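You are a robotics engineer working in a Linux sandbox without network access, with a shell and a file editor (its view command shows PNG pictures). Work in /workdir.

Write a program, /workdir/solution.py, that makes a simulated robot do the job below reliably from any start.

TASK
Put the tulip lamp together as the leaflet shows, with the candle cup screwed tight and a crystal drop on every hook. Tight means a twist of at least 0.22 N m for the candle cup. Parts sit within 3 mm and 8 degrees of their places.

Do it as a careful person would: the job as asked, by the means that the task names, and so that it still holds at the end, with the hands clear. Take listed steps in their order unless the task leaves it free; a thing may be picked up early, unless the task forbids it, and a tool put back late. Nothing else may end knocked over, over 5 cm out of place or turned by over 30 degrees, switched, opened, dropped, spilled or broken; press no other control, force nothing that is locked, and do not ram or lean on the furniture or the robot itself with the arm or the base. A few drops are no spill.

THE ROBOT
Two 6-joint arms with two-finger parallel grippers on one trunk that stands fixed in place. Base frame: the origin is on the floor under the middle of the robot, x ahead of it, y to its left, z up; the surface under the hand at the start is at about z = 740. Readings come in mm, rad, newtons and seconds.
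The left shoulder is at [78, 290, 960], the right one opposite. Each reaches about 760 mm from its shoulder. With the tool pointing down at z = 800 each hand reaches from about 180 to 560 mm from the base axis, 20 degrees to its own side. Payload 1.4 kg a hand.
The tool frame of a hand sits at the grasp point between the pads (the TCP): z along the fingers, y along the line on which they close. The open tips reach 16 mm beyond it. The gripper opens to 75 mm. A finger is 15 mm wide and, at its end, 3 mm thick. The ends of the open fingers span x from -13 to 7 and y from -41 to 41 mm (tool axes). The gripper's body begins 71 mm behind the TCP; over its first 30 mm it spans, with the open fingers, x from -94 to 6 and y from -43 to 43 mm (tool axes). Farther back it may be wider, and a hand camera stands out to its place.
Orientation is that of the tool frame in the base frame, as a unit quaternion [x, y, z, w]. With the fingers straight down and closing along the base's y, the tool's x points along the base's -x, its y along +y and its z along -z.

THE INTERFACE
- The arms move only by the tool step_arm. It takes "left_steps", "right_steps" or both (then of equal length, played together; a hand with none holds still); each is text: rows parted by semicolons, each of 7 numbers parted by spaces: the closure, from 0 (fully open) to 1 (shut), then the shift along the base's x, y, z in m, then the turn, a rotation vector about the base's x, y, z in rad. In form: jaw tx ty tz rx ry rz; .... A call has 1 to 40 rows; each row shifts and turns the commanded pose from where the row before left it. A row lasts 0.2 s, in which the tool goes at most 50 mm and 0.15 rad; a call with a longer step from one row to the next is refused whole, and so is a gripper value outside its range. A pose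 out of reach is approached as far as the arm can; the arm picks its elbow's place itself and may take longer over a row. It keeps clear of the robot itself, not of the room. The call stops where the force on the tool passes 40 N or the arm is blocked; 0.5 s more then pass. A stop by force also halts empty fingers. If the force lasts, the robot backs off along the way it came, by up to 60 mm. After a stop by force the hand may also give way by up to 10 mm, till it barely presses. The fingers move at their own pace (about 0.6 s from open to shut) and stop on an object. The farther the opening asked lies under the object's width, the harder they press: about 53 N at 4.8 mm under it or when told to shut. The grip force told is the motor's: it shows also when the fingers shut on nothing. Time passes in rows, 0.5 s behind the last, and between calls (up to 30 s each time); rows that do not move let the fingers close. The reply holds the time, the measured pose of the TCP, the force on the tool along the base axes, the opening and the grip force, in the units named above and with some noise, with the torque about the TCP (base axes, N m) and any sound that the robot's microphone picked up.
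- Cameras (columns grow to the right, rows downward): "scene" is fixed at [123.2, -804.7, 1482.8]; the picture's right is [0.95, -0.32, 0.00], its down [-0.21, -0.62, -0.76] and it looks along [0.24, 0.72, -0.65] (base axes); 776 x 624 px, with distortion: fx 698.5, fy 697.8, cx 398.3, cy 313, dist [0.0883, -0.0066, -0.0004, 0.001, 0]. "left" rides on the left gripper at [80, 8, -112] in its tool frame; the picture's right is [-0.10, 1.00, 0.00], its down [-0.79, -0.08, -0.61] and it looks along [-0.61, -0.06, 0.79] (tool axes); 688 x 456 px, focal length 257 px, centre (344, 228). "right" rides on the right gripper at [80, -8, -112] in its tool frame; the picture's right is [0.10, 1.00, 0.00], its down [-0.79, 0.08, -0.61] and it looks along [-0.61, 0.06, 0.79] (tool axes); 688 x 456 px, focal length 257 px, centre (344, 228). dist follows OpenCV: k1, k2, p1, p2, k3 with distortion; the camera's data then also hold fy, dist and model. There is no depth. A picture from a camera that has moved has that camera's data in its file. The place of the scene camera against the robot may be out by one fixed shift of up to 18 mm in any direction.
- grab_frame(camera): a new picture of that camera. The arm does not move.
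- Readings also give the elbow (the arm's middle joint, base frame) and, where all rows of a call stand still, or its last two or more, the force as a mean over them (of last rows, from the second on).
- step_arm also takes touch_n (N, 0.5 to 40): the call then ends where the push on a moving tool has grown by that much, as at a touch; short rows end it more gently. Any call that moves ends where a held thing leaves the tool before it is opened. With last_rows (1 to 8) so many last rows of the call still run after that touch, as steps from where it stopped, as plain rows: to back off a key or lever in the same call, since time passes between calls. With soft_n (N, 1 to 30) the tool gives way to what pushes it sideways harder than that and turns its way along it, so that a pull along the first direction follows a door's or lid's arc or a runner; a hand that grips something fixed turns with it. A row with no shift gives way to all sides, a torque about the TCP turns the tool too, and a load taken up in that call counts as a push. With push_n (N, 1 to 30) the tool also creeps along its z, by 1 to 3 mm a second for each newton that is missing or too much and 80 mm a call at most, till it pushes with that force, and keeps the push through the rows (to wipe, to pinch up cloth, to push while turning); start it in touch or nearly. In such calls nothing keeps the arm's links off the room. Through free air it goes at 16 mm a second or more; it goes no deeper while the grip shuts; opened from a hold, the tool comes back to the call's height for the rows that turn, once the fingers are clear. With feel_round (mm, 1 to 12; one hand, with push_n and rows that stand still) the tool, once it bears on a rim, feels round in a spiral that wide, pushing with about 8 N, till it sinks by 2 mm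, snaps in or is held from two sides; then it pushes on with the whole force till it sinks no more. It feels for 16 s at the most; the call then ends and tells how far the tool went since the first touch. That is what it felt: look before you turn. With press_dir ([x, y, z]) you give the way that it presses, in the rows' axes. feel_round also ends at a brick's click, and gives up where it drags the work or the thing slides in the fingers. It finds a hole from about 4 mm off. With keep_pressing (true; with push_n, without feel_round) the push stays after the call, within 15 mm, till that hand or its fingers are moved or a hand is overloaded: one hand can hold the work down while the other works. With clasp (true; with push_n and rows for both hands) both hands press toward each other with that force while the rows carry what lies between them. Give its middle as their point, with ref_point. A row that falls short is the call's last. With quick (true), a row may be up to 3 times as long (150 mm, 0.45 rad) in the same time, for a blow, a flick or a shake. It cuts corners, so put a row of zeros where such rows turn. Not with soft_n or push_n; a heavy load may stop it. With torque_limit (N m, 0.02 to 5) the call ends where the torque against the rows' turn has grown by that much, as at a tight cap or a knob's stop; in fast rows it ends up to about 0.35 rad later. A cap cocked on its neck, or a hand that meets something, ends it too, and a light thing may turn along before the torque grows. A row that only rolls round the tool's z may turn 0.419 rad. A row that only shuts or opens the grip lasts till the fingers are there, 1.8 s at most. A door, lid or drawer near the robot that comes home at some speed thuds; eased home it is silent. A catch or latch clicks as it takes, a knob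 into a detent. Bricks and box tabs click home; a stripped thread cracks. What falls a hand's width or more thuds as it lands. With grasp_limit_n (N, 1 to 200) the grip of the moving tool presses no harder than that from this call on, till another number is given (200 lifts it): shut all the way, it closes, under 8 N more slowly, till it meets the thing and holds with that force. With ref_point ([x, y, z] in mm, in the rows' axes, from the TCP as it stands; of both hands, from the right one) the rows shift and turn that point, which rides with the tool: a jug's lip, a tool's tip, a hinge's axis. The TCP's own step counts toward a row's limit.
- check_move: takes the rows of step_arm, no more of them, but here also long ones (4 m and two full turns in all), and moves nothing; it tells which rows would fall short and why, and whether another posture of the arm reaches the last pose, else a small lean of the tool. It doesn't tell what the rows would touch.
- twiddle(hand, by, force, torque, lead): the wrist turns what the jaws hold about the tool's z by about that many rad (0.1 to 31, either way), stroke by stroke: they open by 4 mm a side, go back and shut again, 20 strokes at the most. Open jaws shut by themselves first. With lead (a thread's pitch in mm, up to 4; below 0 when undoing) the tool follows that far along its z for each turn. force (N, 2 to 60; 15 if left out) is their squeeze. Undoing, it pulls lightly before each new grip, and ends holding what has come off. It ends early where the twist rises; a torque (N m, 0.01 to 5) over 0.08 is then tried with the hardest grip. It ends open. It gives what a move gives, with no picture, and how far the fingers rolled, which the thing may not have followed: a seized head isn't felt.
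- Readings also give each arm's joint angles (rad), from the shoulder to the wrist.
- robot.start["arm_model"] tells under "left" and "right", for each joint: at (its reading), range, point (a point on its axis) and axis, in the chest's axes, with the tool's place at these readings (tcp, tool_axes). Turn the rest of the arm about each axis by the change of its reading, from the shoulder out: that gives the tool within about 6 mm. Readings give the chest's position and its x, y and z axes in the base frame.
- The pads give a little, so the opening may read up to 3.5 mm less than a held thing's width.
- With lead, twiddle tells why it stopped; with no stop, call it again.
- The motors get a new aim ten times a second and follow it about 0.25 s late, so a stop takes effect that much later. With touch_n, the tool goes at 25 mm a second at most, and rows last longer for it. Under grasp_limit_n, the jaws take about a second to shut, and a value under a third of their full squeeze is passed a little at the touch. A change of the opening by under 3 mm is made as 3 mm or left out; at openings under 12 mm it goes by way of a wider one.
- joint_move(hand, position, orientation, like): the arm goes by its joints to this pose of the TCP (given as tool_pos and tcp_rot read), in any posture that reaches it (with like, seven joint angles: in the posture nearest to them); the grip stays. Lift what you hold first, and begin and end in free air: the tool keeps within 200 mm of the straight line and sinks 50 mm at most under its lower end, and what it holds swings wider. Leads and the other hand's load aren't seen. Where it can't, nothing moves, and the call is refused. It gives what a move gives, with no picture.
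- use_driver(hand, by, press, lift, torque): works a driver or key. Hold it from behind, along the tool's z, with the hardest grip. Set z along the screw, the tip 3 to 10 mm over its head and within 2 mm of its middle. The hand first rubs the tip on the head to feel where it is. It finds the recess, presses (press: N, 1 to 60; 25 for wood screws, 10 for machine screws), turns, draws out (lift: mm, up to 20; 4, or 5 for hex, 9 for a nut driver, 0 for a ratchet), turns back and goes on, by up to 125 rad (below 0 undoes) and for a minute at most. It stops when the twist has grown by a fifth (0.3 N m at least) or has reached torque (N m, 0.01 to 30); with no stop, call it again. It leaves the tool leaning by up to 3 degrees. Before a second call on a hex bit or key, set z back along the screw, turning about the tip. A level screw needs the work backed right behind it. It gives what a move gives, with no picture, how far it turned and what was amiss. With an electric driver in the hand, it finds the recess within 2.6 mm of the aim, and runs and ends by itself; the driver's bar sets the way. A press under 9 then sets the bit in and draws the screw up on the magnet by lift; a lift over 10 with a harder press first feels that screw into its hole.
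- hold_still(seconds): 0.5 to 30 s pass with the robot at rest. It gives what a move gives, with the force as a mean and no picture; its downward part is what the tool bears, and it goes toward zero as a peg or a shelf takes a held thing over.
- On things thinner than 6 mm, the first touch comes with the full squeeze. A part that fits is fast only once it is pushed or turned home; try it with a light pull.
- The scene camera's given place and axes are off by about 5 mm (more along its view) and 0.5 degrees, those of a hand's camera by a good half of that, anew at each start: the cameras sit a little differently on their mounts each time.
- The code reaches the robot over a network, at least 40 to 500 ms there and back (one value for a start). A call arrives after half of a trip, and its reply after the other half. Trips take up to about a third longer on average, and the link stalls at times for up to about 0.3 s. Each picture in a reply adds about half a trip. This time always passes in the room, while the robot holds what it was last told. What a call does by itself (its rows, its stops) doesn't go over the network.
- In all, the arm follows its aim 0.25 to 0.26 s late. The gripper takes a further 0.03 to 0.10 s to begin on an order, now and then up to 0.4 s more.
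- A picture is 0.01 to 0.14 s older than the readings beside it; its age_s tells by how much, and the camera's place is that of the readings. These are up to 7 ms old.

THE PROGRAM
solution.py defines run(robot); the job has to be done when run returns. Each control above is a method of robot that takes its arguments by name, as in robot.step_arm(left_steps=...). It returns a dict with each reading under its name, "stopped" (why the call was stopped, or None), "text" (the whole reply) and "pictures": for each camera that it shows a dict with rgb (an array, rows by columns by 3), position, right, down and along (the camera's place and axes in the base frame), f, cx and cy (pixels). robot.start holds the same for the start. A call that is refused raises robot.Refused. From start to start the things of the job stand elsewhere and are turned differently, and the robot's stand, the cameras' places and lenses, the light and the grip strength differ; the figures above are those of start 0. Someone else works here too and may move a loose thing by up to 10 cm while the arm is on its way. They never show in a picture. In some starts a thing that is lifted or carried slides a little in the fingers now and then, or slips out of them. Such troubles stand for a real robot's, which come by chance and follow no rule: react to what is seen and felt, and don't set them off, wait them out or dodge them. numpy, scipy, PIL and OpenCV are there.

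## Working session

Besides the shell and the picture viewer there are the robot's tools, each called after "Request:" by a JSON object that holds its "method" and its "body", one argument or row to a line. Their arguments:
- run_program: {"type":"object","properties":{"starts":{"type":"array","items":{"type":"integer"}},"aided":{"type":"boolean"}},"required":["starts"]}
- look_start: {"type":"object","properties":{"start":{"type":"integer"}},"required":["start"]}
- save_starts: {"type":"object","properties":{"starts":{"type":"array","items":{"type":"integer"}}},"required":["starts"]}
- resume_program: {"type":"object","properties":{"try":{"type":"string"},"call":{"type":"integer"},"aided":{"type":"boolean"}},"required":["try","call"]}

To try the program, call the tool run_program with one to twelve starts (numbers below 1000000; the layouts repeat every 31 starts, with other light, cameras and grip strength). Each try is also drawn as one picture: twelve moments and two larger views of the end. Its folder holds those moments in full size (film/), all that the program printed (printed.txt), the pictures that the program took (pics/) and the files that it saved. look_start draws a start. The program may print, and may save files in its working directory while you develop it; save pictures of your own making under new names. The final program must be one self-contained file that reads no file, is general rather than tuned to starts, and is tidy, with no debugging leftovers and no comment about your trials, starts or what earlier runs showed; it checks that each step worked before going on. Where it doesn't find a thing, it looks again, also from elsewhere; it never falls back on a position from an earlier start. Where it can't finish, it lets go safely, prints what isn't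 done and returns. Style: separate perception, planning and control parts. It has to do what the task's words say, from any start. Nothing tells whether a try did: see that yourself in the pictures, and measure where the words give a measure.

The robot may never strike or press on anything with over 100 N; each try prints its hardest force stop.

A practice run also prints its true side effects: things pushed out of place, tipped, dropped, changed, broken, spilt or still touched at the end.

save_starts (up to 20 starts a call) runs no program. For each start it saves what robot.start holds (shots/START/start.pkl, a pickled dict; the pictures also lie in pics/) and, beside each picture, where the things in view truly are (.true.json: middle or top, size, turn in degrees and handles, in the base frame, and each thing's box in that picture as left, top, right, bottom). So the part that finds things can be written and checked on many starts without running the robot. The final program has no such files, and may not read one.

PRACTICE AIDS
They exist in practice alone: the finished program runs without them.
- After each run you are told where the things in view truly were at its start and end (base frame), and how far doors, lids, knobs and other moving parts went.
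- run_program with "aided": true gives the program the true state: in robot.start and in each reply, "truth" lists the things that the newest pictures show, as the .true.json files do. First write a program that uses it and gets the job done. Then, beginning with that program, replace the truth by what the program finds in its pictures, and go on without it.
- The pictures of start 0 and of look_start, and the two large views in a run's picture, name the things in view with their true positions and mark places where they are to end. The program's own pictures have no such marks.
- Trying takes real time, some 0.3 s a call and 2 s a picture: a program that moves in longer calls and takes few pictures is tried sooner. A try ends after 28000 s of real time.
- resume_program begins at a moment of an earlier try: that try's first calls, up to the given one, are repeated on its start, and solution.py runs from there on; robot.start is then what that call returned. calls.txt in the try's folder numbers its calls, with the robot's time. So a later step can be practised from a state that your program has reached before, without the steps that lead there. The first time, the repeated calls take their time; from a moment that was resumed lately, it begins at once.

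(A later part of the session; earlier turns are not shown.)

Request:
{"method": "run_program", "body": {
  "starts": [341,342,343,344,345,346,347,348,349,350],
  "aided": false
}}

```text
start 341: the program ran to its end; ended at 1161 s after 459 calls; force stops 0; side effects: none; picture: runs/051_start341/film.png
truly, at the start (base frame, mm): lamp foot middle [500.0, 42.0, 816.0], turned -99.0 degrees; lamp stem middle [265.0, 216.0, 790.0], turned 54.0 degrees; drip dish middle [273.0, 32.0, 747.0], turned 25.0 degrees; crystal drop middle [390.0, -151.0, 782.0], turned -19.0 degrees; crystal drop middle [368.0, -218.0, 782.0], turned -19.0 degrees; crystal drop middle [345.0, -284.0, 782.0], turned -19.0 degrees; crystal drop middle [457.0, -174.0, 782.0], turned -19.0 degrees; crystal drop middle [434.0, -240.0, 782.0], turned -19.0 degrees; crystal drop middle [412.0, -306.0, 782.0], turned -19.0 degrees; stub candle middle [252.0, 338.0, 780.0], turned 146.0 degrees; tulip shade middle [543.0, 195.0, 801.0], turned -86.0 degrees; candle cup middle [420.0, 181.0, 760.0], turned -102.0 degrees; candle block middle [360.0, 340.0, 752.0], turned -90.0 degrees; prism rack middle [401.0, -229.0, 754.0], turned -109.0 degrees; leaflet middle [639.0, -342.0, 873.0], turned -91.0 degrees
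truly, at the end (base frame, mm): lamp foot middle [439.0, 51.0, 816.0], turned -53.0 degrees; lamp stem middle [439.0, 51.0, 820.0], turned 28.0 degrees; drip dish middle [439.0, 51.0, 877.0], turned 91.0 degrees; crystal drop middle [439.0, 109.0, 839.0], turned -87.0 degrees; crystal drop middle [489.0, 80.0, 839.0], turned -146.0 degrees; crystal drop middle [489.0, 22.0, 839.0], turned 154.0 degrees; crystal drop middle [440.0, -7.0, 839.0], turned 91.0 degrees; crystal drop middle [389.0, 22.0, 839.0], turned 31.0 degrees; crystal drop middle [389.0, 79.0, 839.0], turned -28.0 degrees; tulip shade middle [441.0, 51.0, 964.0], turned -101.0 degrees; candle cup middle [439.0, 51.0, 900.0], turned -16.0 degrees; candle block middle [360.0, 340.0, 752.0], turned -90.0 degrees; prism rack middle [401.0, -229.0, 754.0], turned -109.0 degrees; leaflet middle [639.0, -342.0, 873.0], turned -91.0 degrees
The lamp is together.

start 342: the program ran to its end; ended at 1316 s after 496 calls; force stops 0; side effects: none; picture: runs/051_start342/film.png
truly, at the start (base frame, mm): lamp foot middle [564.0, -89.0, 816.0], turned 173.0 degrees; lamp stem middle [483.0, 98.0, 790.0], turned 134.0 degrees; drip dish middle [330.0, 28.0, 747.0], turned -111.0 degrees; crystal drop middle [364.0, -190.0, 782.0], turned 4.0 degrees; crystal drop middle [368.0, -260.0, 782.0], turned 4.0 degrees; crystal drop middle [373.0, -330.0, 782.0], turned 4.0 degrees; crystal drop middle [434.0, -186.0, 782.0], turned 4.0 degrees; crystal drop middle [438.0, -256.0, 782.0], turned 4.0 degrees; crystal drop middle [443.0, -326.0, 782.0], turned 4.0 degrees; stub candle middle [448.0, 284.0, 780.0], turned 117.0 degrees; tulip shade middle [548.0, 395.0, 801.0], turned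 -6.0 degrees; candle cup middle [519.0, 21.0, 760.0], turned -176.0 degrees; prism rack middle [403.0, -258.0, 754.0], turned -86.0 degrees; leaflet middle [771.0, -214.0, 873.0], turned -89.0 degrees; candle block middle [410.0, 390.0, 752.0], turned -90.0 degrees
truly, at the end (base frame, mm): lamp foot middle [321.0, 180.0, 816.0], turned 119.0 degrees; lamp stem middle [322.0, 180.0, 820.0], turned 56.0 degrees; drip dish middle [322.0, 180.0, 877.0], turned 154.0 degrees; crystal drop middle [374.0, 155.0, 839.0], turned 155.0 degrees; crystal drop middle [370.0, 213.0, 839.0], turned -145.0 degrees; crystal drop middle [317.0, 238.0, 839.0], turned -85.0 degrees; crystal drop middle [270.0, 205.0, 839.0], turned -25.0 degrees; crystal drop middle [274.0, 147.0, 839.0], turned 35.0 degrees; crystal drop middle [326.0, 122.0, 839.0], turned 93.0 degrees; stub candle middle [322.0, 180.0, 943.0], turned 121.0 degrees; tulip shade middle [323.0, 180.0, 964.0], turned -37.0 degrees; candle cup middle [321.0, 180.0, 900.0], turned 71.0 degrees; candle block middle [410.0, 390.0, 752.0], turned -90.0 degrees; prism rack middle [403.0, -258.0, 754.0], turned -86.0 degrees
Trouble: the stem slipped out
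The lamp is together.

start 343: the program ran to its end; ended at 1244 s after 505 calls; force stops 0; side effects: none; picture: runs/051_start343/film.png
truly, at the start (base frame, mm): lamp foot middle [336.0, -152.0, 816.0], turned -57.0 degrees; lamp stem middle [649.0, -91.0, 790.0], turned 166.0 degrees; drip dish middle [464.0, 61.0, 747.0], turned -152.0 degrees; crystal drop middle [500.0, -293.0, 782.0], turned -11.0 degrees; crystal drop middle [487.0, -361.0, 782.0], turned -11.0 degrees; crystal drop middle [474.0, -430.0, 782.0], turned -11.0 degrees; crystal drop middle [569.0, -306.0, 782.0], turned -11.0 degrees; crystal drop middle [556.0, -375.0, 782.0], turned -11.0 degrees; crystal drop middle [542.0, -444.0, 782.0], turned -11.0 degrees; stub candle middle [483.0, 244.0, 780.0], turned -136.0 degrees; tulip shade middle [615.0, 224.0, 801.0], turned 179.0 degrees; candle cup middle [602.0, 130.0, 760.0], turned -88.0 degrees; candle block middle [410.0, 290.0, 752.0], turned -90.0 degrees; prism rack middle [521.0, -368.0, 754.0], turned -101.0 degrees
truly, at the end (base frame, mm): lamp foot middle [300.0, 114.0, 816.0], turned -119.0 degrees; lamp stem middle [300.0, 114.0, 820.0], turned 132.0 degrees; drip dish middle [300.0, 115.0, 877.0], turned 111.0 degrees; crystal drop middle [279.0, 169.0, 839.0], turned -67.0 degrees; crystal drop middle [336.0, 160.0, 839.0], turned -127.0 degrees; crystal drop middle [358.0, 106.0, 839.0], turned 173.0 degrees; crystal drop middle [321.0, 61.0, 839.0], turned 111.0 degrees; crystal drop middle [264.0, 69.0, 839.0], turned 52.0 degrees; crystal drop middle [243.0, 123.0, 839.0], turned -8.0 degrees; stub candle middle [300.0, 114.0, 943.0], turned -165.0 degrees; tulip shade middle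 [301.0, 113.0, 964.0], turned 146.0 degrees; candle cup middle [300.0, 114.0, 900.0], turned 61.0 degrees; candle block middle [410.0, 290.0, 752.0], turned -90.0 degrees; prism rack middle [520.0, -368.0, 754.0], turned -101.0 degrees
Trouble: the foot isn't where it was
The lamp is together.

start 344: the program ran to its end; ended at 1088 s after 473 calls; force stops 0; side effects: none; picture: runs/051_start344/film.png
truly, at the start (base frame, mm): lamp foot middle [481.0, -65.0, 816.0], turned -78.0 degrees; lamp stem middle [656.0, -22.0, 790.0], turned 131.0 degrees; drip dish middle [455.0, 140.0, 747.0], turned 60.0 degrees; crystal drop middle [426.0, -296.0, 782.0], turned 19.0 degrees; crystal drop middle [449.0, -362.0, 782.0], turned 19.0 degrees; crystal drop middle [471.0, -428.0, 782.0], turned 19.0 degrees; crystal drop middle [492.0, -273.0, 782.0], turned 19.0 degrees; crystal drop middle [515.0, -339.0, 782.0], turned 19.0 degrees; crystal drop middle [538.0, -405.0, 782.0], turned 19.0 degrees; stub candle middle [661.0, 170.0, 780.0], turned -17.0 degrees; tulip shade middle [658.0, 261.0, 801.0], turned 162.0 degrees; candle cup middle [418.0, 368.0, 760.0], turned 74.0 degrees; prism rack middle [482.0, -350.0, 754.0], turned -71.0 degrees; candle block middle [510.0, 340.0, 752.0], turned -90.0 degrees
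truly, at the end (base frame, mm): lamp foot middle [453.0, -49.0, 816.0], turned 144.0 degrees; lamp stem middle [453.0, -49.0, 820.0], turned 16.0 degrees; drip dish middle [453.0, -49.0, 877.0], turned -74.0 degrees; crystal drop middle [397.0, -35.0, 839.0], turned -14.0 degrees; crystal drop middle [469.0, -105.0, 839.0], turned 107.0 degrees; crystal drop middle [509.0, -64.0, 839.0], turned 166.0 degrees; crystal drop middle [437.0, 6.0, 839.0], turned -72.0 degrees; crystal drop middle [412.0, -91.0, 839.0], turned 45.0 degrees; stub candle middle [454.0, -49.0, 943.0], turned -97.0 degrees; tulip shade middle [454.0, -50.0, 964.0], turned 156.0 degrees; candle cup middle [453.0, -49.0, 900.0], turned -111.0 degrees; prism rack middle [482.0, -350.0, 754.0], turned -71.0 degrees; candle block middle [510.0, 340.0, 752.0], turned -90.0 degrees
The lamp is together.

start 345: the program ran to its end; ended at 1186 s after 463 calls; force stops 0; side effects: none; picture: runs/051_start345/film.png
truly, at the start (base frame, mm): lamp foot middle [522.0, -60.0, 816.0], turned 98.0 degrees; lamp stem middle [626.0, 98.0, 790.0], turned -160.0 degrees; drip dish middle [345.0, 48.0, 747.0], turned -45.0 degrees; crystal drop middle [384.0, -223.0, 782.0], turned 5.0 degrees; crystal drop middle [390.0, -293.0, 782.0], turned 5.0 degrees; crystal drop middle [397.0, -363.0, 782.0], turned 5.0 degrees; crystal drop middle [454.0, -217.0, 782.0], turned 5.0 degrees; crystal drop middle [460.0, -287.0, 782.0], turned 5.0 degrees; crystal drop middle [467.0, -356.0, 782.0], turned 5.0 degrees; stub candle middle [542.0, 113.0, 780.0], turned 4.0 degrees; tulip shade middle [385.0, 250.0, 801.0], turned -48.0 degrees; candle cup middle [354.0, 388.0, 760.0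], turned 20.0 degrees; prism rack middle [425.0, -290.0, 754.0], turned -85.0 degrees; candle block middle [460.0, 390.0, 752.0], turned -90.0 degrees
truly, at the end (base frame, mm): lamp foot middle [448.0, -68.0, 816.0], turned 173.0 degrees; lamp stem middle [448.0, -67.0, 820.0], turned -108.0 degrees; drip dish middle [447.0, -67.0, 877.0], turned 19.0 degrees; crystal drop middle [459.0, -11.0, 839.0], turned -100.0 degrees; crystal drop middle [404.0, -29.0, 839.0], turned -40.0 degrees; crystal drop middle [502.0, -50.0, 839.0], turned -162.0 degrees; crystal drop middle [436.0, -124.0, 839.0], turned 81.0 degrees; crystal drop middle [491.0, -106.0, 839.0], turned 140.0 degrees; crystal drop middle [392.0, -85.0, 839.0], turned 18.0 degrees; tulip shade middle [449.0, -68.0, 964.0], turned -84.0 degrees; candle cup middle [448.0, -68.0, 900.0], turned 85.0 degrees; candle block middle [460.0, 390.0, 752.0], turned -90.0 degrees; prism rack middle [425.0, -290.0, 754.0], turned -85.0 degrees
The lamp is together.

start 346: the program ran to its end; ended at 1204 s after 519 calls; force stops 0; side effects: none; picture: runs/051_start346/film.png
truly, at the start (base frame, mm): lamp foot middle [654.0, 14.0, 816.0], turned -11.0 degrees; lamp stem middle [467.0, 322.0, 790.0], turned 135.0 degrees; drip dish middle [491.0, 148.0, 747.0], turned -1.0 degrees; crystal drop middle [473.0, -238.0, 782.0], turned -6.0 degrees; crystal drop middle [465.0, -308.0, 782.0], turned -6.0 degrees; crystal drop middle [457.0, -377.0, 782.0], turned -6.0 degrees; crystal drop middle [542.0, -246.0, 782.0], turned -6.0 degrees; crystal drop middle [535.0, -315.0, 782.0], turned -6.0 degrees; crystal drop middle [527.0, -385.0, 782.0], turned -6.0 degrees; stub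 candle middle [659.0, 202.0, 780.0], turned 6.0 degrees; tulip shade middle [811.0, 266.0, 801.0], turned 31.0 degrees; candle cup middle [462.0, -10.0, 760.0], turned 3.0 degrees; prism rack middle [500.0, -311.0, 754.0], turned -96.0 degrees
truly, at the end (base frame, mm): lamp foot middle [487.0, -121.0, 816.0], turned -85.0 degrees; lamp stem middle [486.0, -120.0, 820.0], turned 40.0 degrees; drip dish middle [486.0, -120.0, 877.0], turned -67.0 degrees; crystal drop middle [521.0, -74.0, 839.0], turned -126.0 degrees; crystal drop middle [508.0, -174.0, 839.0], turned 116.0 degrees; crystal drop middle [544.0, -128.0, 839.0], turned 175.0 degrees; crystal drop middle [452.0, -167.0, 839.0], turned 53.0 degrees; crystal drop middle [429.0, -112.0, 839.0], turned -8.0 degrees; crystal drop middle [464.0, -67.0, 839.0], turned -65.0 degrees; stub candle middle [487.0, -121.0, 943.0], turned -26.0 degrees; tulip shade middle [867.0, 292.0, 801.0], turned 39.0 degrees; candle cup middle [487.0, -121.0, 900.0], turned -42.0 degrees; prism rack middle [499.0, -312.0, 754.0], turned -96.0 degrees; candle block middle [560.0, 340.0, 752.0], turned -90.0 degrees
Trouble: the fingers missed the shade
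Trouble: the shade is out of reach
Trouble: the shade is out of reach
Trouble: the shade is out of reach
Trouble: the shade is out of reach
Trouble: the shade is out of reach
Trouble: the shade is out of reach
Trouble: the shade is out of reach
Not done: put the shade in, and all that comes after it in the leaflet.

start 347: the program ran to its end; ended at 1153 s after 500 calls; force stops 0; side effects: none; picture: runs/051_start347/film.png
truly, at the start (base frame, mm): lamp foot middle [476.0, -161.0, 816.0], turned 98.0 degrees; lamp stem middle [570.0, 323.0, 790.0], turned 8.0 degrees; drip dish middle [397.0, 86.0, 747.0], turned 156.0 degrees; crystal drop middle [325.0, -330.0, 782.0], turned 31.0 degrees; crystal drop middle [362.0, -390.0, 782.0], turned 31.0 degrees; crystal drop middle [398.0, -450.0, 782.0], turned 31.0 degrees; crystal drop middle [385.0, -294.0, 782.0], turned 31.0 degrees; crystal drop middle [421.0, -354.0, 782.0], turned 31.0 degrees; crystal drop middle [458.0, -414.0, 782.0], turned 31.0 degrees; stub candle middle [339.0, 264.0, 780.0], turned 106.0 degrees; tulip shade middle [599.0, 166.0, 801.0], turned -70.0 degrees; candle cup middle [563.0, 406.0, 760.0], turned 28.0 degrees; prism rack middle [391.0, -372.0, 754.0], turned -59.0 degrees; candle block middle [460.0, 290.0, 752.0], turned -90.0 degrees
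truly, at the end (base frame, mm): lamp foot middle [466.0, -83.0, 816.0], turned 121.0 degrees; lamp stem middle [467.0, -83.0, 820.0], turned 89.0 degrees; drip dish middle [466.0, -83.0, 877.0], turned 164.0 degrees; crystal drop middle [480.0, -139.0, 839.0], turned 106.0 degrees; crystal drop middle [522.0, -98.0, 839.0], turned 166.0 degrees; crystal drop middle [452.0, -27.0, 839.0], turned -73.0 degrees; crystal drop middle [425.0, -124.0, 839.0], turned 45.0 degrees; crystal drop middle [410.0, -69.0, 839.0], turned -16.0 degrees; stub candle middle [466.0, -83.0, 943.0], turned 70.0 degrees; tulip shade middle [467.0, -83.0, 964.0], turned -63.0 degrees; candle cup middle [466.0, -83.0, 900.0], turned -20.0 degrees; prism rack middle [391.0, -372.0, 754.0], turned -59.0 degrees; candle block middle [460.0, 290.0, 752.0], turned -90.0 degrees
Trouble: the stem slipped out
Trouble: the stem has to be taken anew
The lamp is together.

start 348: the program ran to its end; ended at 1349 s after 482 calls; force stops 0; side effects: none; picture: runs/051_start348/film.png
truly, at the start (base frame, mm): lamp foot middle [650.0, -17.0, 816.0], turned -24.0 degrees; lamp stem middle [627.0, 142.0, 790.0], turned 60.0 degrees; drip dish middle [437.0, -23.0, 747.0], turned -48.0 degrees; crystal drop middle [470.0, -192.0, 782.0], turned -15.0 degrees; crystal drop middle [451.0, -259.0, 782.0], turned -15.0 degrees; crystal drop middle [433.0, -327.0, 782.0], turned -15.0 degrees; crystal drop middle [537.0, -210.0, 782.0], turned -15.0 degrees; crystal drop middle [519.0, -278.0, 782.0], turned -15.0 degrees; crystal drop middle [500.0, -345.0, 782.0], turned -15.0 degrees; stub candle middle [565.0, 290.0, 780.0], turned 99.0 degrees; tulip shade middle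 [336.0, 252.0, 801.0], turned 8.0 degrees; candle cup middle [458.0, 201.0, 760.0], turned 23.0 degrees; prism rack middle [485.0, -269.0, 754.0], turned -105.0 degrees; candle block middle [460.0, 340.0, 752.0], turned -90.0 degrees
truly, at the end (base frame, mm): lamp foot middle [344.0, 97.0, 816.0], turned -167.0 degrees; lamp stem middle [344.0, 98.0, 820.0], turned -123.0 degrees; drip dish middle [344.0, 97.0, 877.0], turned 123.0 degrees; crystal drop middle [370.0, 149.0, 839.0], turned -115.0 degrees; crystal drop middle [401.0, 100.0, 839.0], turned -176.0 degrees; crystal drop middle [375.0, 49.0, 839.0], turned 124.0 degrees; crystal drop middle [317.0, 46.0, 839.0], turned 63.0 degrees; crystal drop middle [286.0, 95.0, 839.0], turned 4.0 degrees; crystal drop middle [312.0, 146.0, 839.0], turned -56.0 degrees; tulip shade middle [345.0, 98.0, 964.0], turned 5.0 degrees; candle cup middle [344.0, 97.0, 900.0], turned -159.0 degrees; candle block middle [460.0, 340.0, 752.0], turned -90.0 degrees; prism rack middle [484.0, -268.0, 754.0], turned -105.0 degrees
The lamp is together.

start 349: the program ran to its end; ended at 1070 s after 476 calls; force stops 0; side effects: none; picture: runs/051_start349/film.png
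truly, at the start (base frame, mm): lamp foot middle [606.0, -233.0, 816.0], turned 71.0 degrees; lamp stem middle [532.0, 56.0, 790.0], turned -83.0 degrees; drip dish middle [391.0, 52.0, 747.0], turned -91.0 degrees; crystal drop middle [357.0, -318.0, 782.0], turned -10.0 degrees; crystal drop middle [345.0, -387.0, 782.0], turned -10.0 degrees; crystal drop middle [332.0, -455.0, 782.0], turned -10.0 degrees; crystal drop middle [426.0, -330.0, 782.0], turned -10.0 degrees; crystal drop middle [413.0, -399.0, 782.0], turned -10.0 degrees; crystal drop middle [401.0, -468.0, 782.0], turned -10.0 degrees; stub candle middle [488.0, 139.0, 780.0], turned -7.0 degrees; tulip shade middle [665.0, 144.0, 801.0], turned -55.0 degrees; candle cup middle [508.0, 342.0, 760.0], turned -180.0 degrees; candle block middle [460.0, 240.0, 752.0], turned -90.0 degrees; prism rack middle [379.0, -393.0, 754.0], turned -100.0 degrees
truly, at the end (base frame, mm): lamp foot middle [335.0, 197.0, 816.0], turned 50.0 degrees; lamp stem middle [335.0, 196.0, 820.0], turned -139.0 degrees; drip dish middle [335.0, 196.0, 877.0], turned 177.0 degrees; crystal drop middle [393.0, 193.0, 839.0], turned 178.0 degrees; crystal drop middle [361.0, 144.0, 839.0], turned 117.0 degrees; crystal drop middle [304.0, 147.0, 839.0], turned 58.0 degrees; crystal drop middle [277.0, 199.0, 839.0], turned -1.0 degrees; stub candle middle [336.0, 196.0, 943.0], turned -73.0 degrees; tulip shade middle [336.0, 197.0, 964.0], turned -55.0 degrees; candle cup middle [335.0, 197.0, 900.0], turned 128.0 degrees; prism rack middle [379.0, -393.0, 754.0], turned -100.0 degrees; candle block middle [460.0, 240.0, 752.0], turned -90.0 degrees
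The lamp is together.

start 350: the program ran to its end; ended at 1201 s after 519 calls; force stops 0; side effects: none; picture: runs/051_start350/film.png
truly, at the start (base frame, mm): lamp foot middle [660.0, 134.0, 816.0], turned 143.0 degrees; lamp stem middle [580.0, -64.0, 790.0], turned 144.0 degrees; drip dish middle [441.0, 47.0, 747.0], turned 126.0 degrees; crystal drop middle [389.0, -169.0, 782.0], turned 5.0 degrees; crystal drop middle [395.0, -239.0, 782.0], turned 5.0 degrees; crystal drop middle [401.0, -309.0, 782.0], turned 5.0 degrees; crystal drop middle [459.0, -163.0, 782.0], turned 5.0 degrees; crystal drop middle [465.0, -233.0, 782.0], turned 5.0 degrees; crystal drop middle [471.0, -303.0, 782.0], turned 5.0 degrees; stub candle middle [507.0, 255.0, 780.0], turned 172.0 degrees; tulip shade middle [391.0, 246.0, 801.0], turned -164.0 degrees; candle cup middle [389.0, 353.0, 760.0], turned 53.0 degrees; prism rack middle [430.0, -236.0, 754.0], turned -85.0 degrees; candle block middle [510.0, 440.0, 752.0], turned -90.0 degrees
truly, at the end (base frame, mm): lamp foot middle [580.0, 140.0, 816.0], turned 100.0 degrees; lamp stem middle [580.0, 140.0, 820.0], turned 133.0 degrees; drip dish middle [580.0, 140.0, 877.0], turned 98.0 degrees; crystal drop middle [587.0, 83.0, 839.0], turned 98.0 degrees; crystal drop middle [633.0, 119.0, 839.0], turned 159.0 degrees; crystal drop middle [625.0, 176.0, 839.0], turned -141.0 degrees; crystal drop middle [572.0, 198.0, 839.0], turned -80.0 degrees; crystal drop middle [526.0, 163.0, 839.0], turned -22.0 degrees; crystal drop middle [534.0, 105.0, 839.0], turned 36.0 degrees; stub candle middle [580.0, 140.0, 943.0], turned -123.0 degrees; tulip shade middle [580.0, 139.0, 964.0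], turned 133.0 degrees; candle cup middle [580.0, 140.0, 900.0], turned 47.0 degrees; prism rack middle [430.0, -236.0, 754.0], turned -85.0 degrees; candle block middle [510.0, 440.0, 752.0], turned -90.0 degrees
The lamp is together.
```

```bash
cd /workdir; ls runs | tail -12; ls runs/051_start346 runs/051_start346/film; ls runs/051_start346/pics | tail -30; tail -60 runs/051_start346/calls.txt | cut -c1-260
```

```text
050_start321
050_start322
051_start341
051_start342
051_start343
051_start344
051_start345
051_start346
051_start347
051_start348
051_start349
051_start350
runs/051_start346:
calls.txt
film
film.png
pics
printed.txt
solution.py

runs/051_start346/film:
00_0s.png
01_72s.png
02_114s.png
03_188s.png
04_280s.png
05_451s.png
06_665s.png
07_1003s.png
08_1046s.png
09_1102s.png
10_1147s.png
11_1204s.png
536_left.json
536_left.png
537_right.json
537_right.png
538_scene.json
538_scene.png
543_left.json
543_left.png
544_right.json
544_right.png
545_scene.json
545_scene.png
548_left.json
548_left.png
549_right.json
549_right.png
550_scene.json
550_scene.png
555_left.json
555_left.png
556_right.json
556_right.png
557_scene.json
557_scene.png
560_left.json
560_left.png
561_right.json
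561_right.png
562_scene.json
562_scene.png
460 1062.5 s grab_frame
461 1062.7 s grab_frame
462 1062.9 s grab_frame
463 1070.1 s step_arm
464 1074.2 s step_arm
465 1074.3 s grab_frame
466 1074.5 s grab_frame
467 1074.6 s grab_frame
468 1081.4 s step_arm
469 1082.4 s step_arm
470 1086.5 s step_arm
471 1089.8 s step_arm
472 1089.9 s grab_frame
473 1090.1 s grab_frame
474 1090.3 s grab_frame
475 1097.5 s step_arm
476 1101.7 s step_arm
477 1101.8 s grab_frame
478 1102.0 s grab_frame
479 1102.2 s grab_frame
480 1109.7 s step_arm
481 1110.8 s step_arm
482 1114.9 s step_arm
483 1118.2 s step_arm
484 1118.3 s grab_frame
485 1118.5 s grab_frame
486 1118.7 s grab_frame
487 1126.0 s step_arm
488 1130.1 s step_arm
489 1130.2 s grab_frame
490 1130.4 s grab_frame
491 1130.6 s grab_frame
492 1138.5 s step_arm
493 1139.5 s step_arm
494 1143.7 s step_arm
495 1147.0 s step_arm
496 1147.0 s grab_frame
497 1147.2 s grab_frame
498 1147.4 s grab_frame
499 1154.7 s step_arm
500 1158.8 s step_arm
501 1158.9 s grab_frame
502 1159.0 s grab_frame
503 1159.2 s grab_frame
504 1167.1 s step_arm
505 1168.1 s step_arm
506 1172.2 s step_arm
507 1175.6 s step_arm
508 1175.7 s grab_frame
509 1175.9 s grab_frame
510 1176.0 s grab_frame
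511 1183.1 s step_arm
512 1187.2 s step_arm
513 1187.3 s grab_frame
514 1187.5 s grab_frame
515 1187.7 s grab_frame
516 1195.8 s step_arm
517 1196.8 s step_arm
518 1200.9 s step_arm
519 1204.2 s step_arm
```

View /workdir/runs/051_start346/film.png

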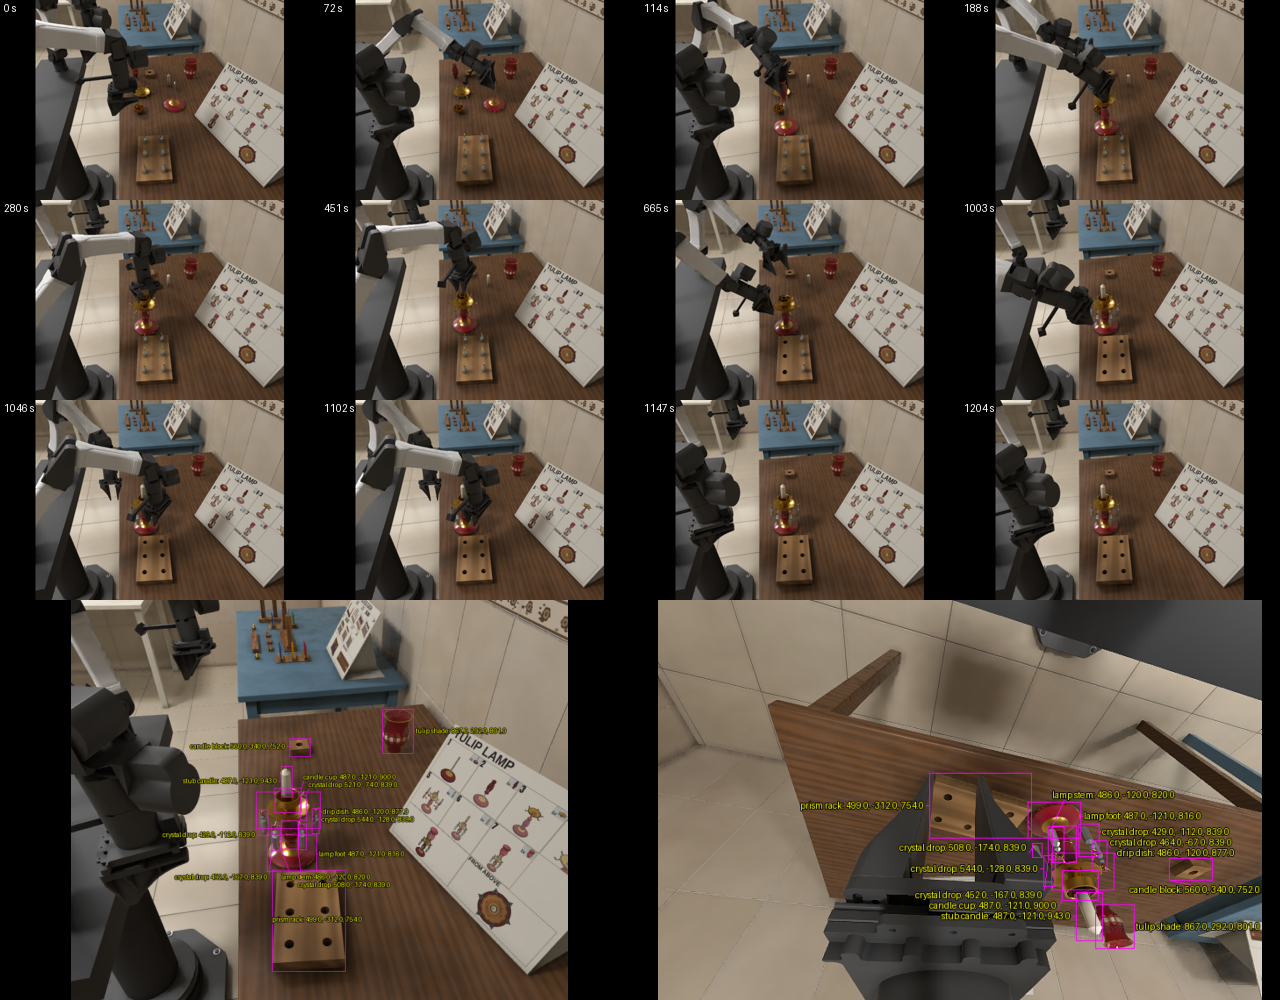

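View /workdir/runs/051_start349/film.png

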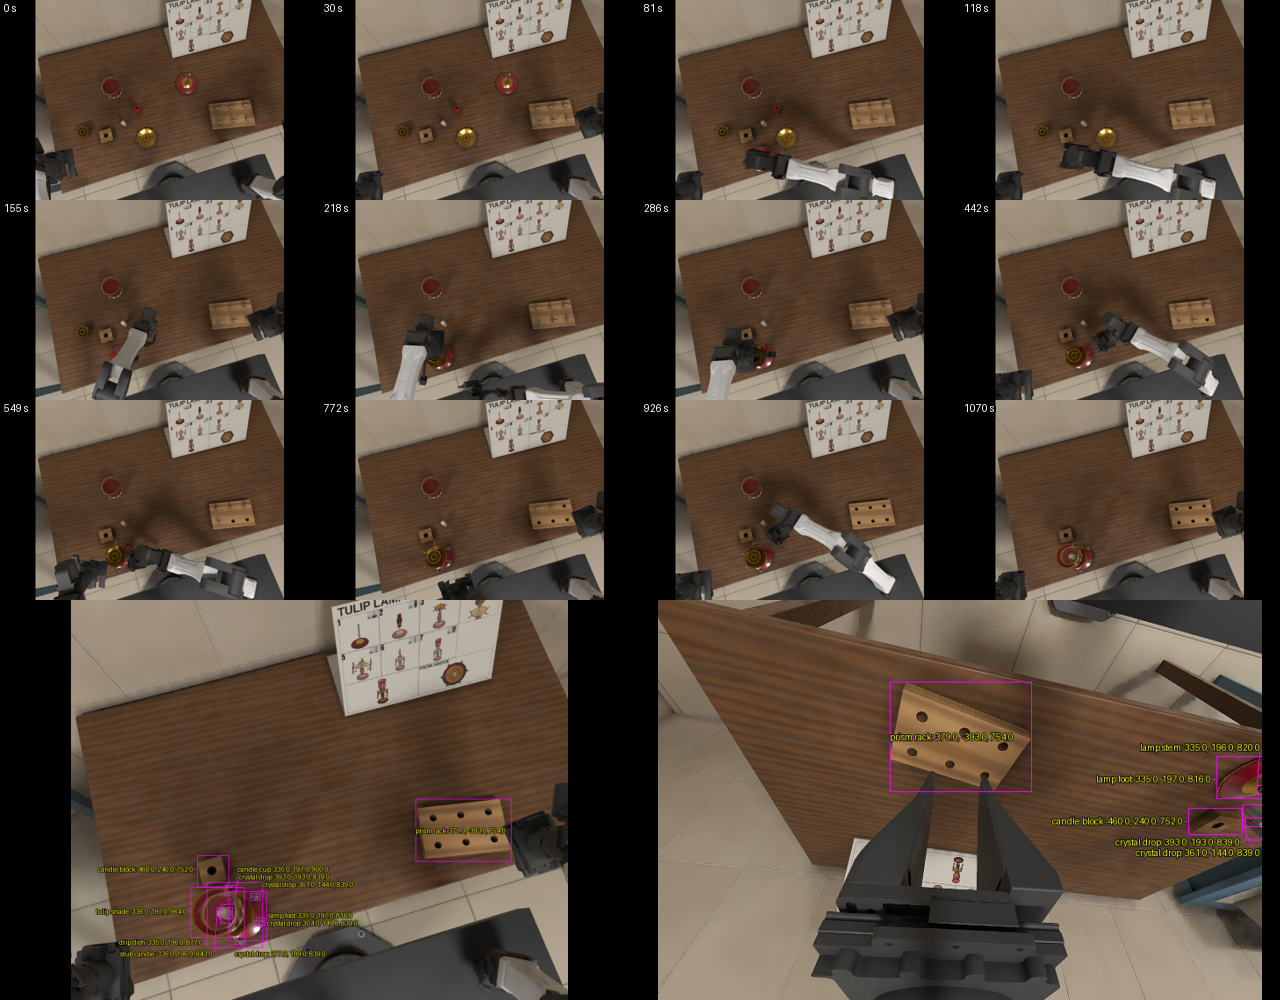

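```bash
cd /workdir; awk '$2>=985 && $2<=1062' runs/051_start346/calls.txt; ls runs/051_start346/pics | grep png | awk -F_ '$1>=470 && $1<=505' | tr '\n' ' '; ls runs/051_start346/pics | grep png | wc -l; wc -l src/*
```

```text
427 987.1 s step_arm
428 987.2 s grab_frame
429 990.1 s step_arm
430 991.3 s step_arm
431 992.5 s step_arm
432 993.8 s step_arm
433 997.4 s step_arm
434 998.4 s step_arm
435 1002.9 s step_arm
436 1003.0 s grab_frame
437 1003.2 s grab_frame
438 1003.4 s grab_frame
439 1012.5 s step_arm
440 1016.6 s step_arm
441 1016.7 s grab_frame
442 1016.9 s grab_frame
443 1017.1 s grab_frame
444 1025.1 s step_arm
445 1026.2 s step_arm
446 1030.3 s step_arm
447 1033.7 s step_arm
448 1033.8 s grab_frame
449 1034.0 s grab_frame
450 1034.2 s grab_frame
451 1041.3 s step_arm
452 1045.4 s step_arm
453 1045.5 s grab_frame
454 1045.7 s grab_frame
455 1045.9 s grab_frame
456 1054.0 s step_arm
457 1055.0 s step_arm
458 1059.1 s step_arm
473_left.png 475_left.png 483_left.png 484_right.png 485_scene.png 488_left.png 489_right.png 490_scene.png 495_left.png 496_right.png 497_scene.png 500_left.png 501_right.png 502_scene.png 202
    22 src/00_head.py
   110 src/10_geometry.py
   245 src/20_shapes.py
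    80 src/25_parts.py
   141 src/27_robot.py
   279 src/30_vision.py
   135 src/33_calibration.py
   158 src/35_search.py
   355 src/40_world.py
   594 src/50_planning.py
   174 src/60_control.py
   313 src/70_skills.py
   306 src/80_job.py
  2912 total
```

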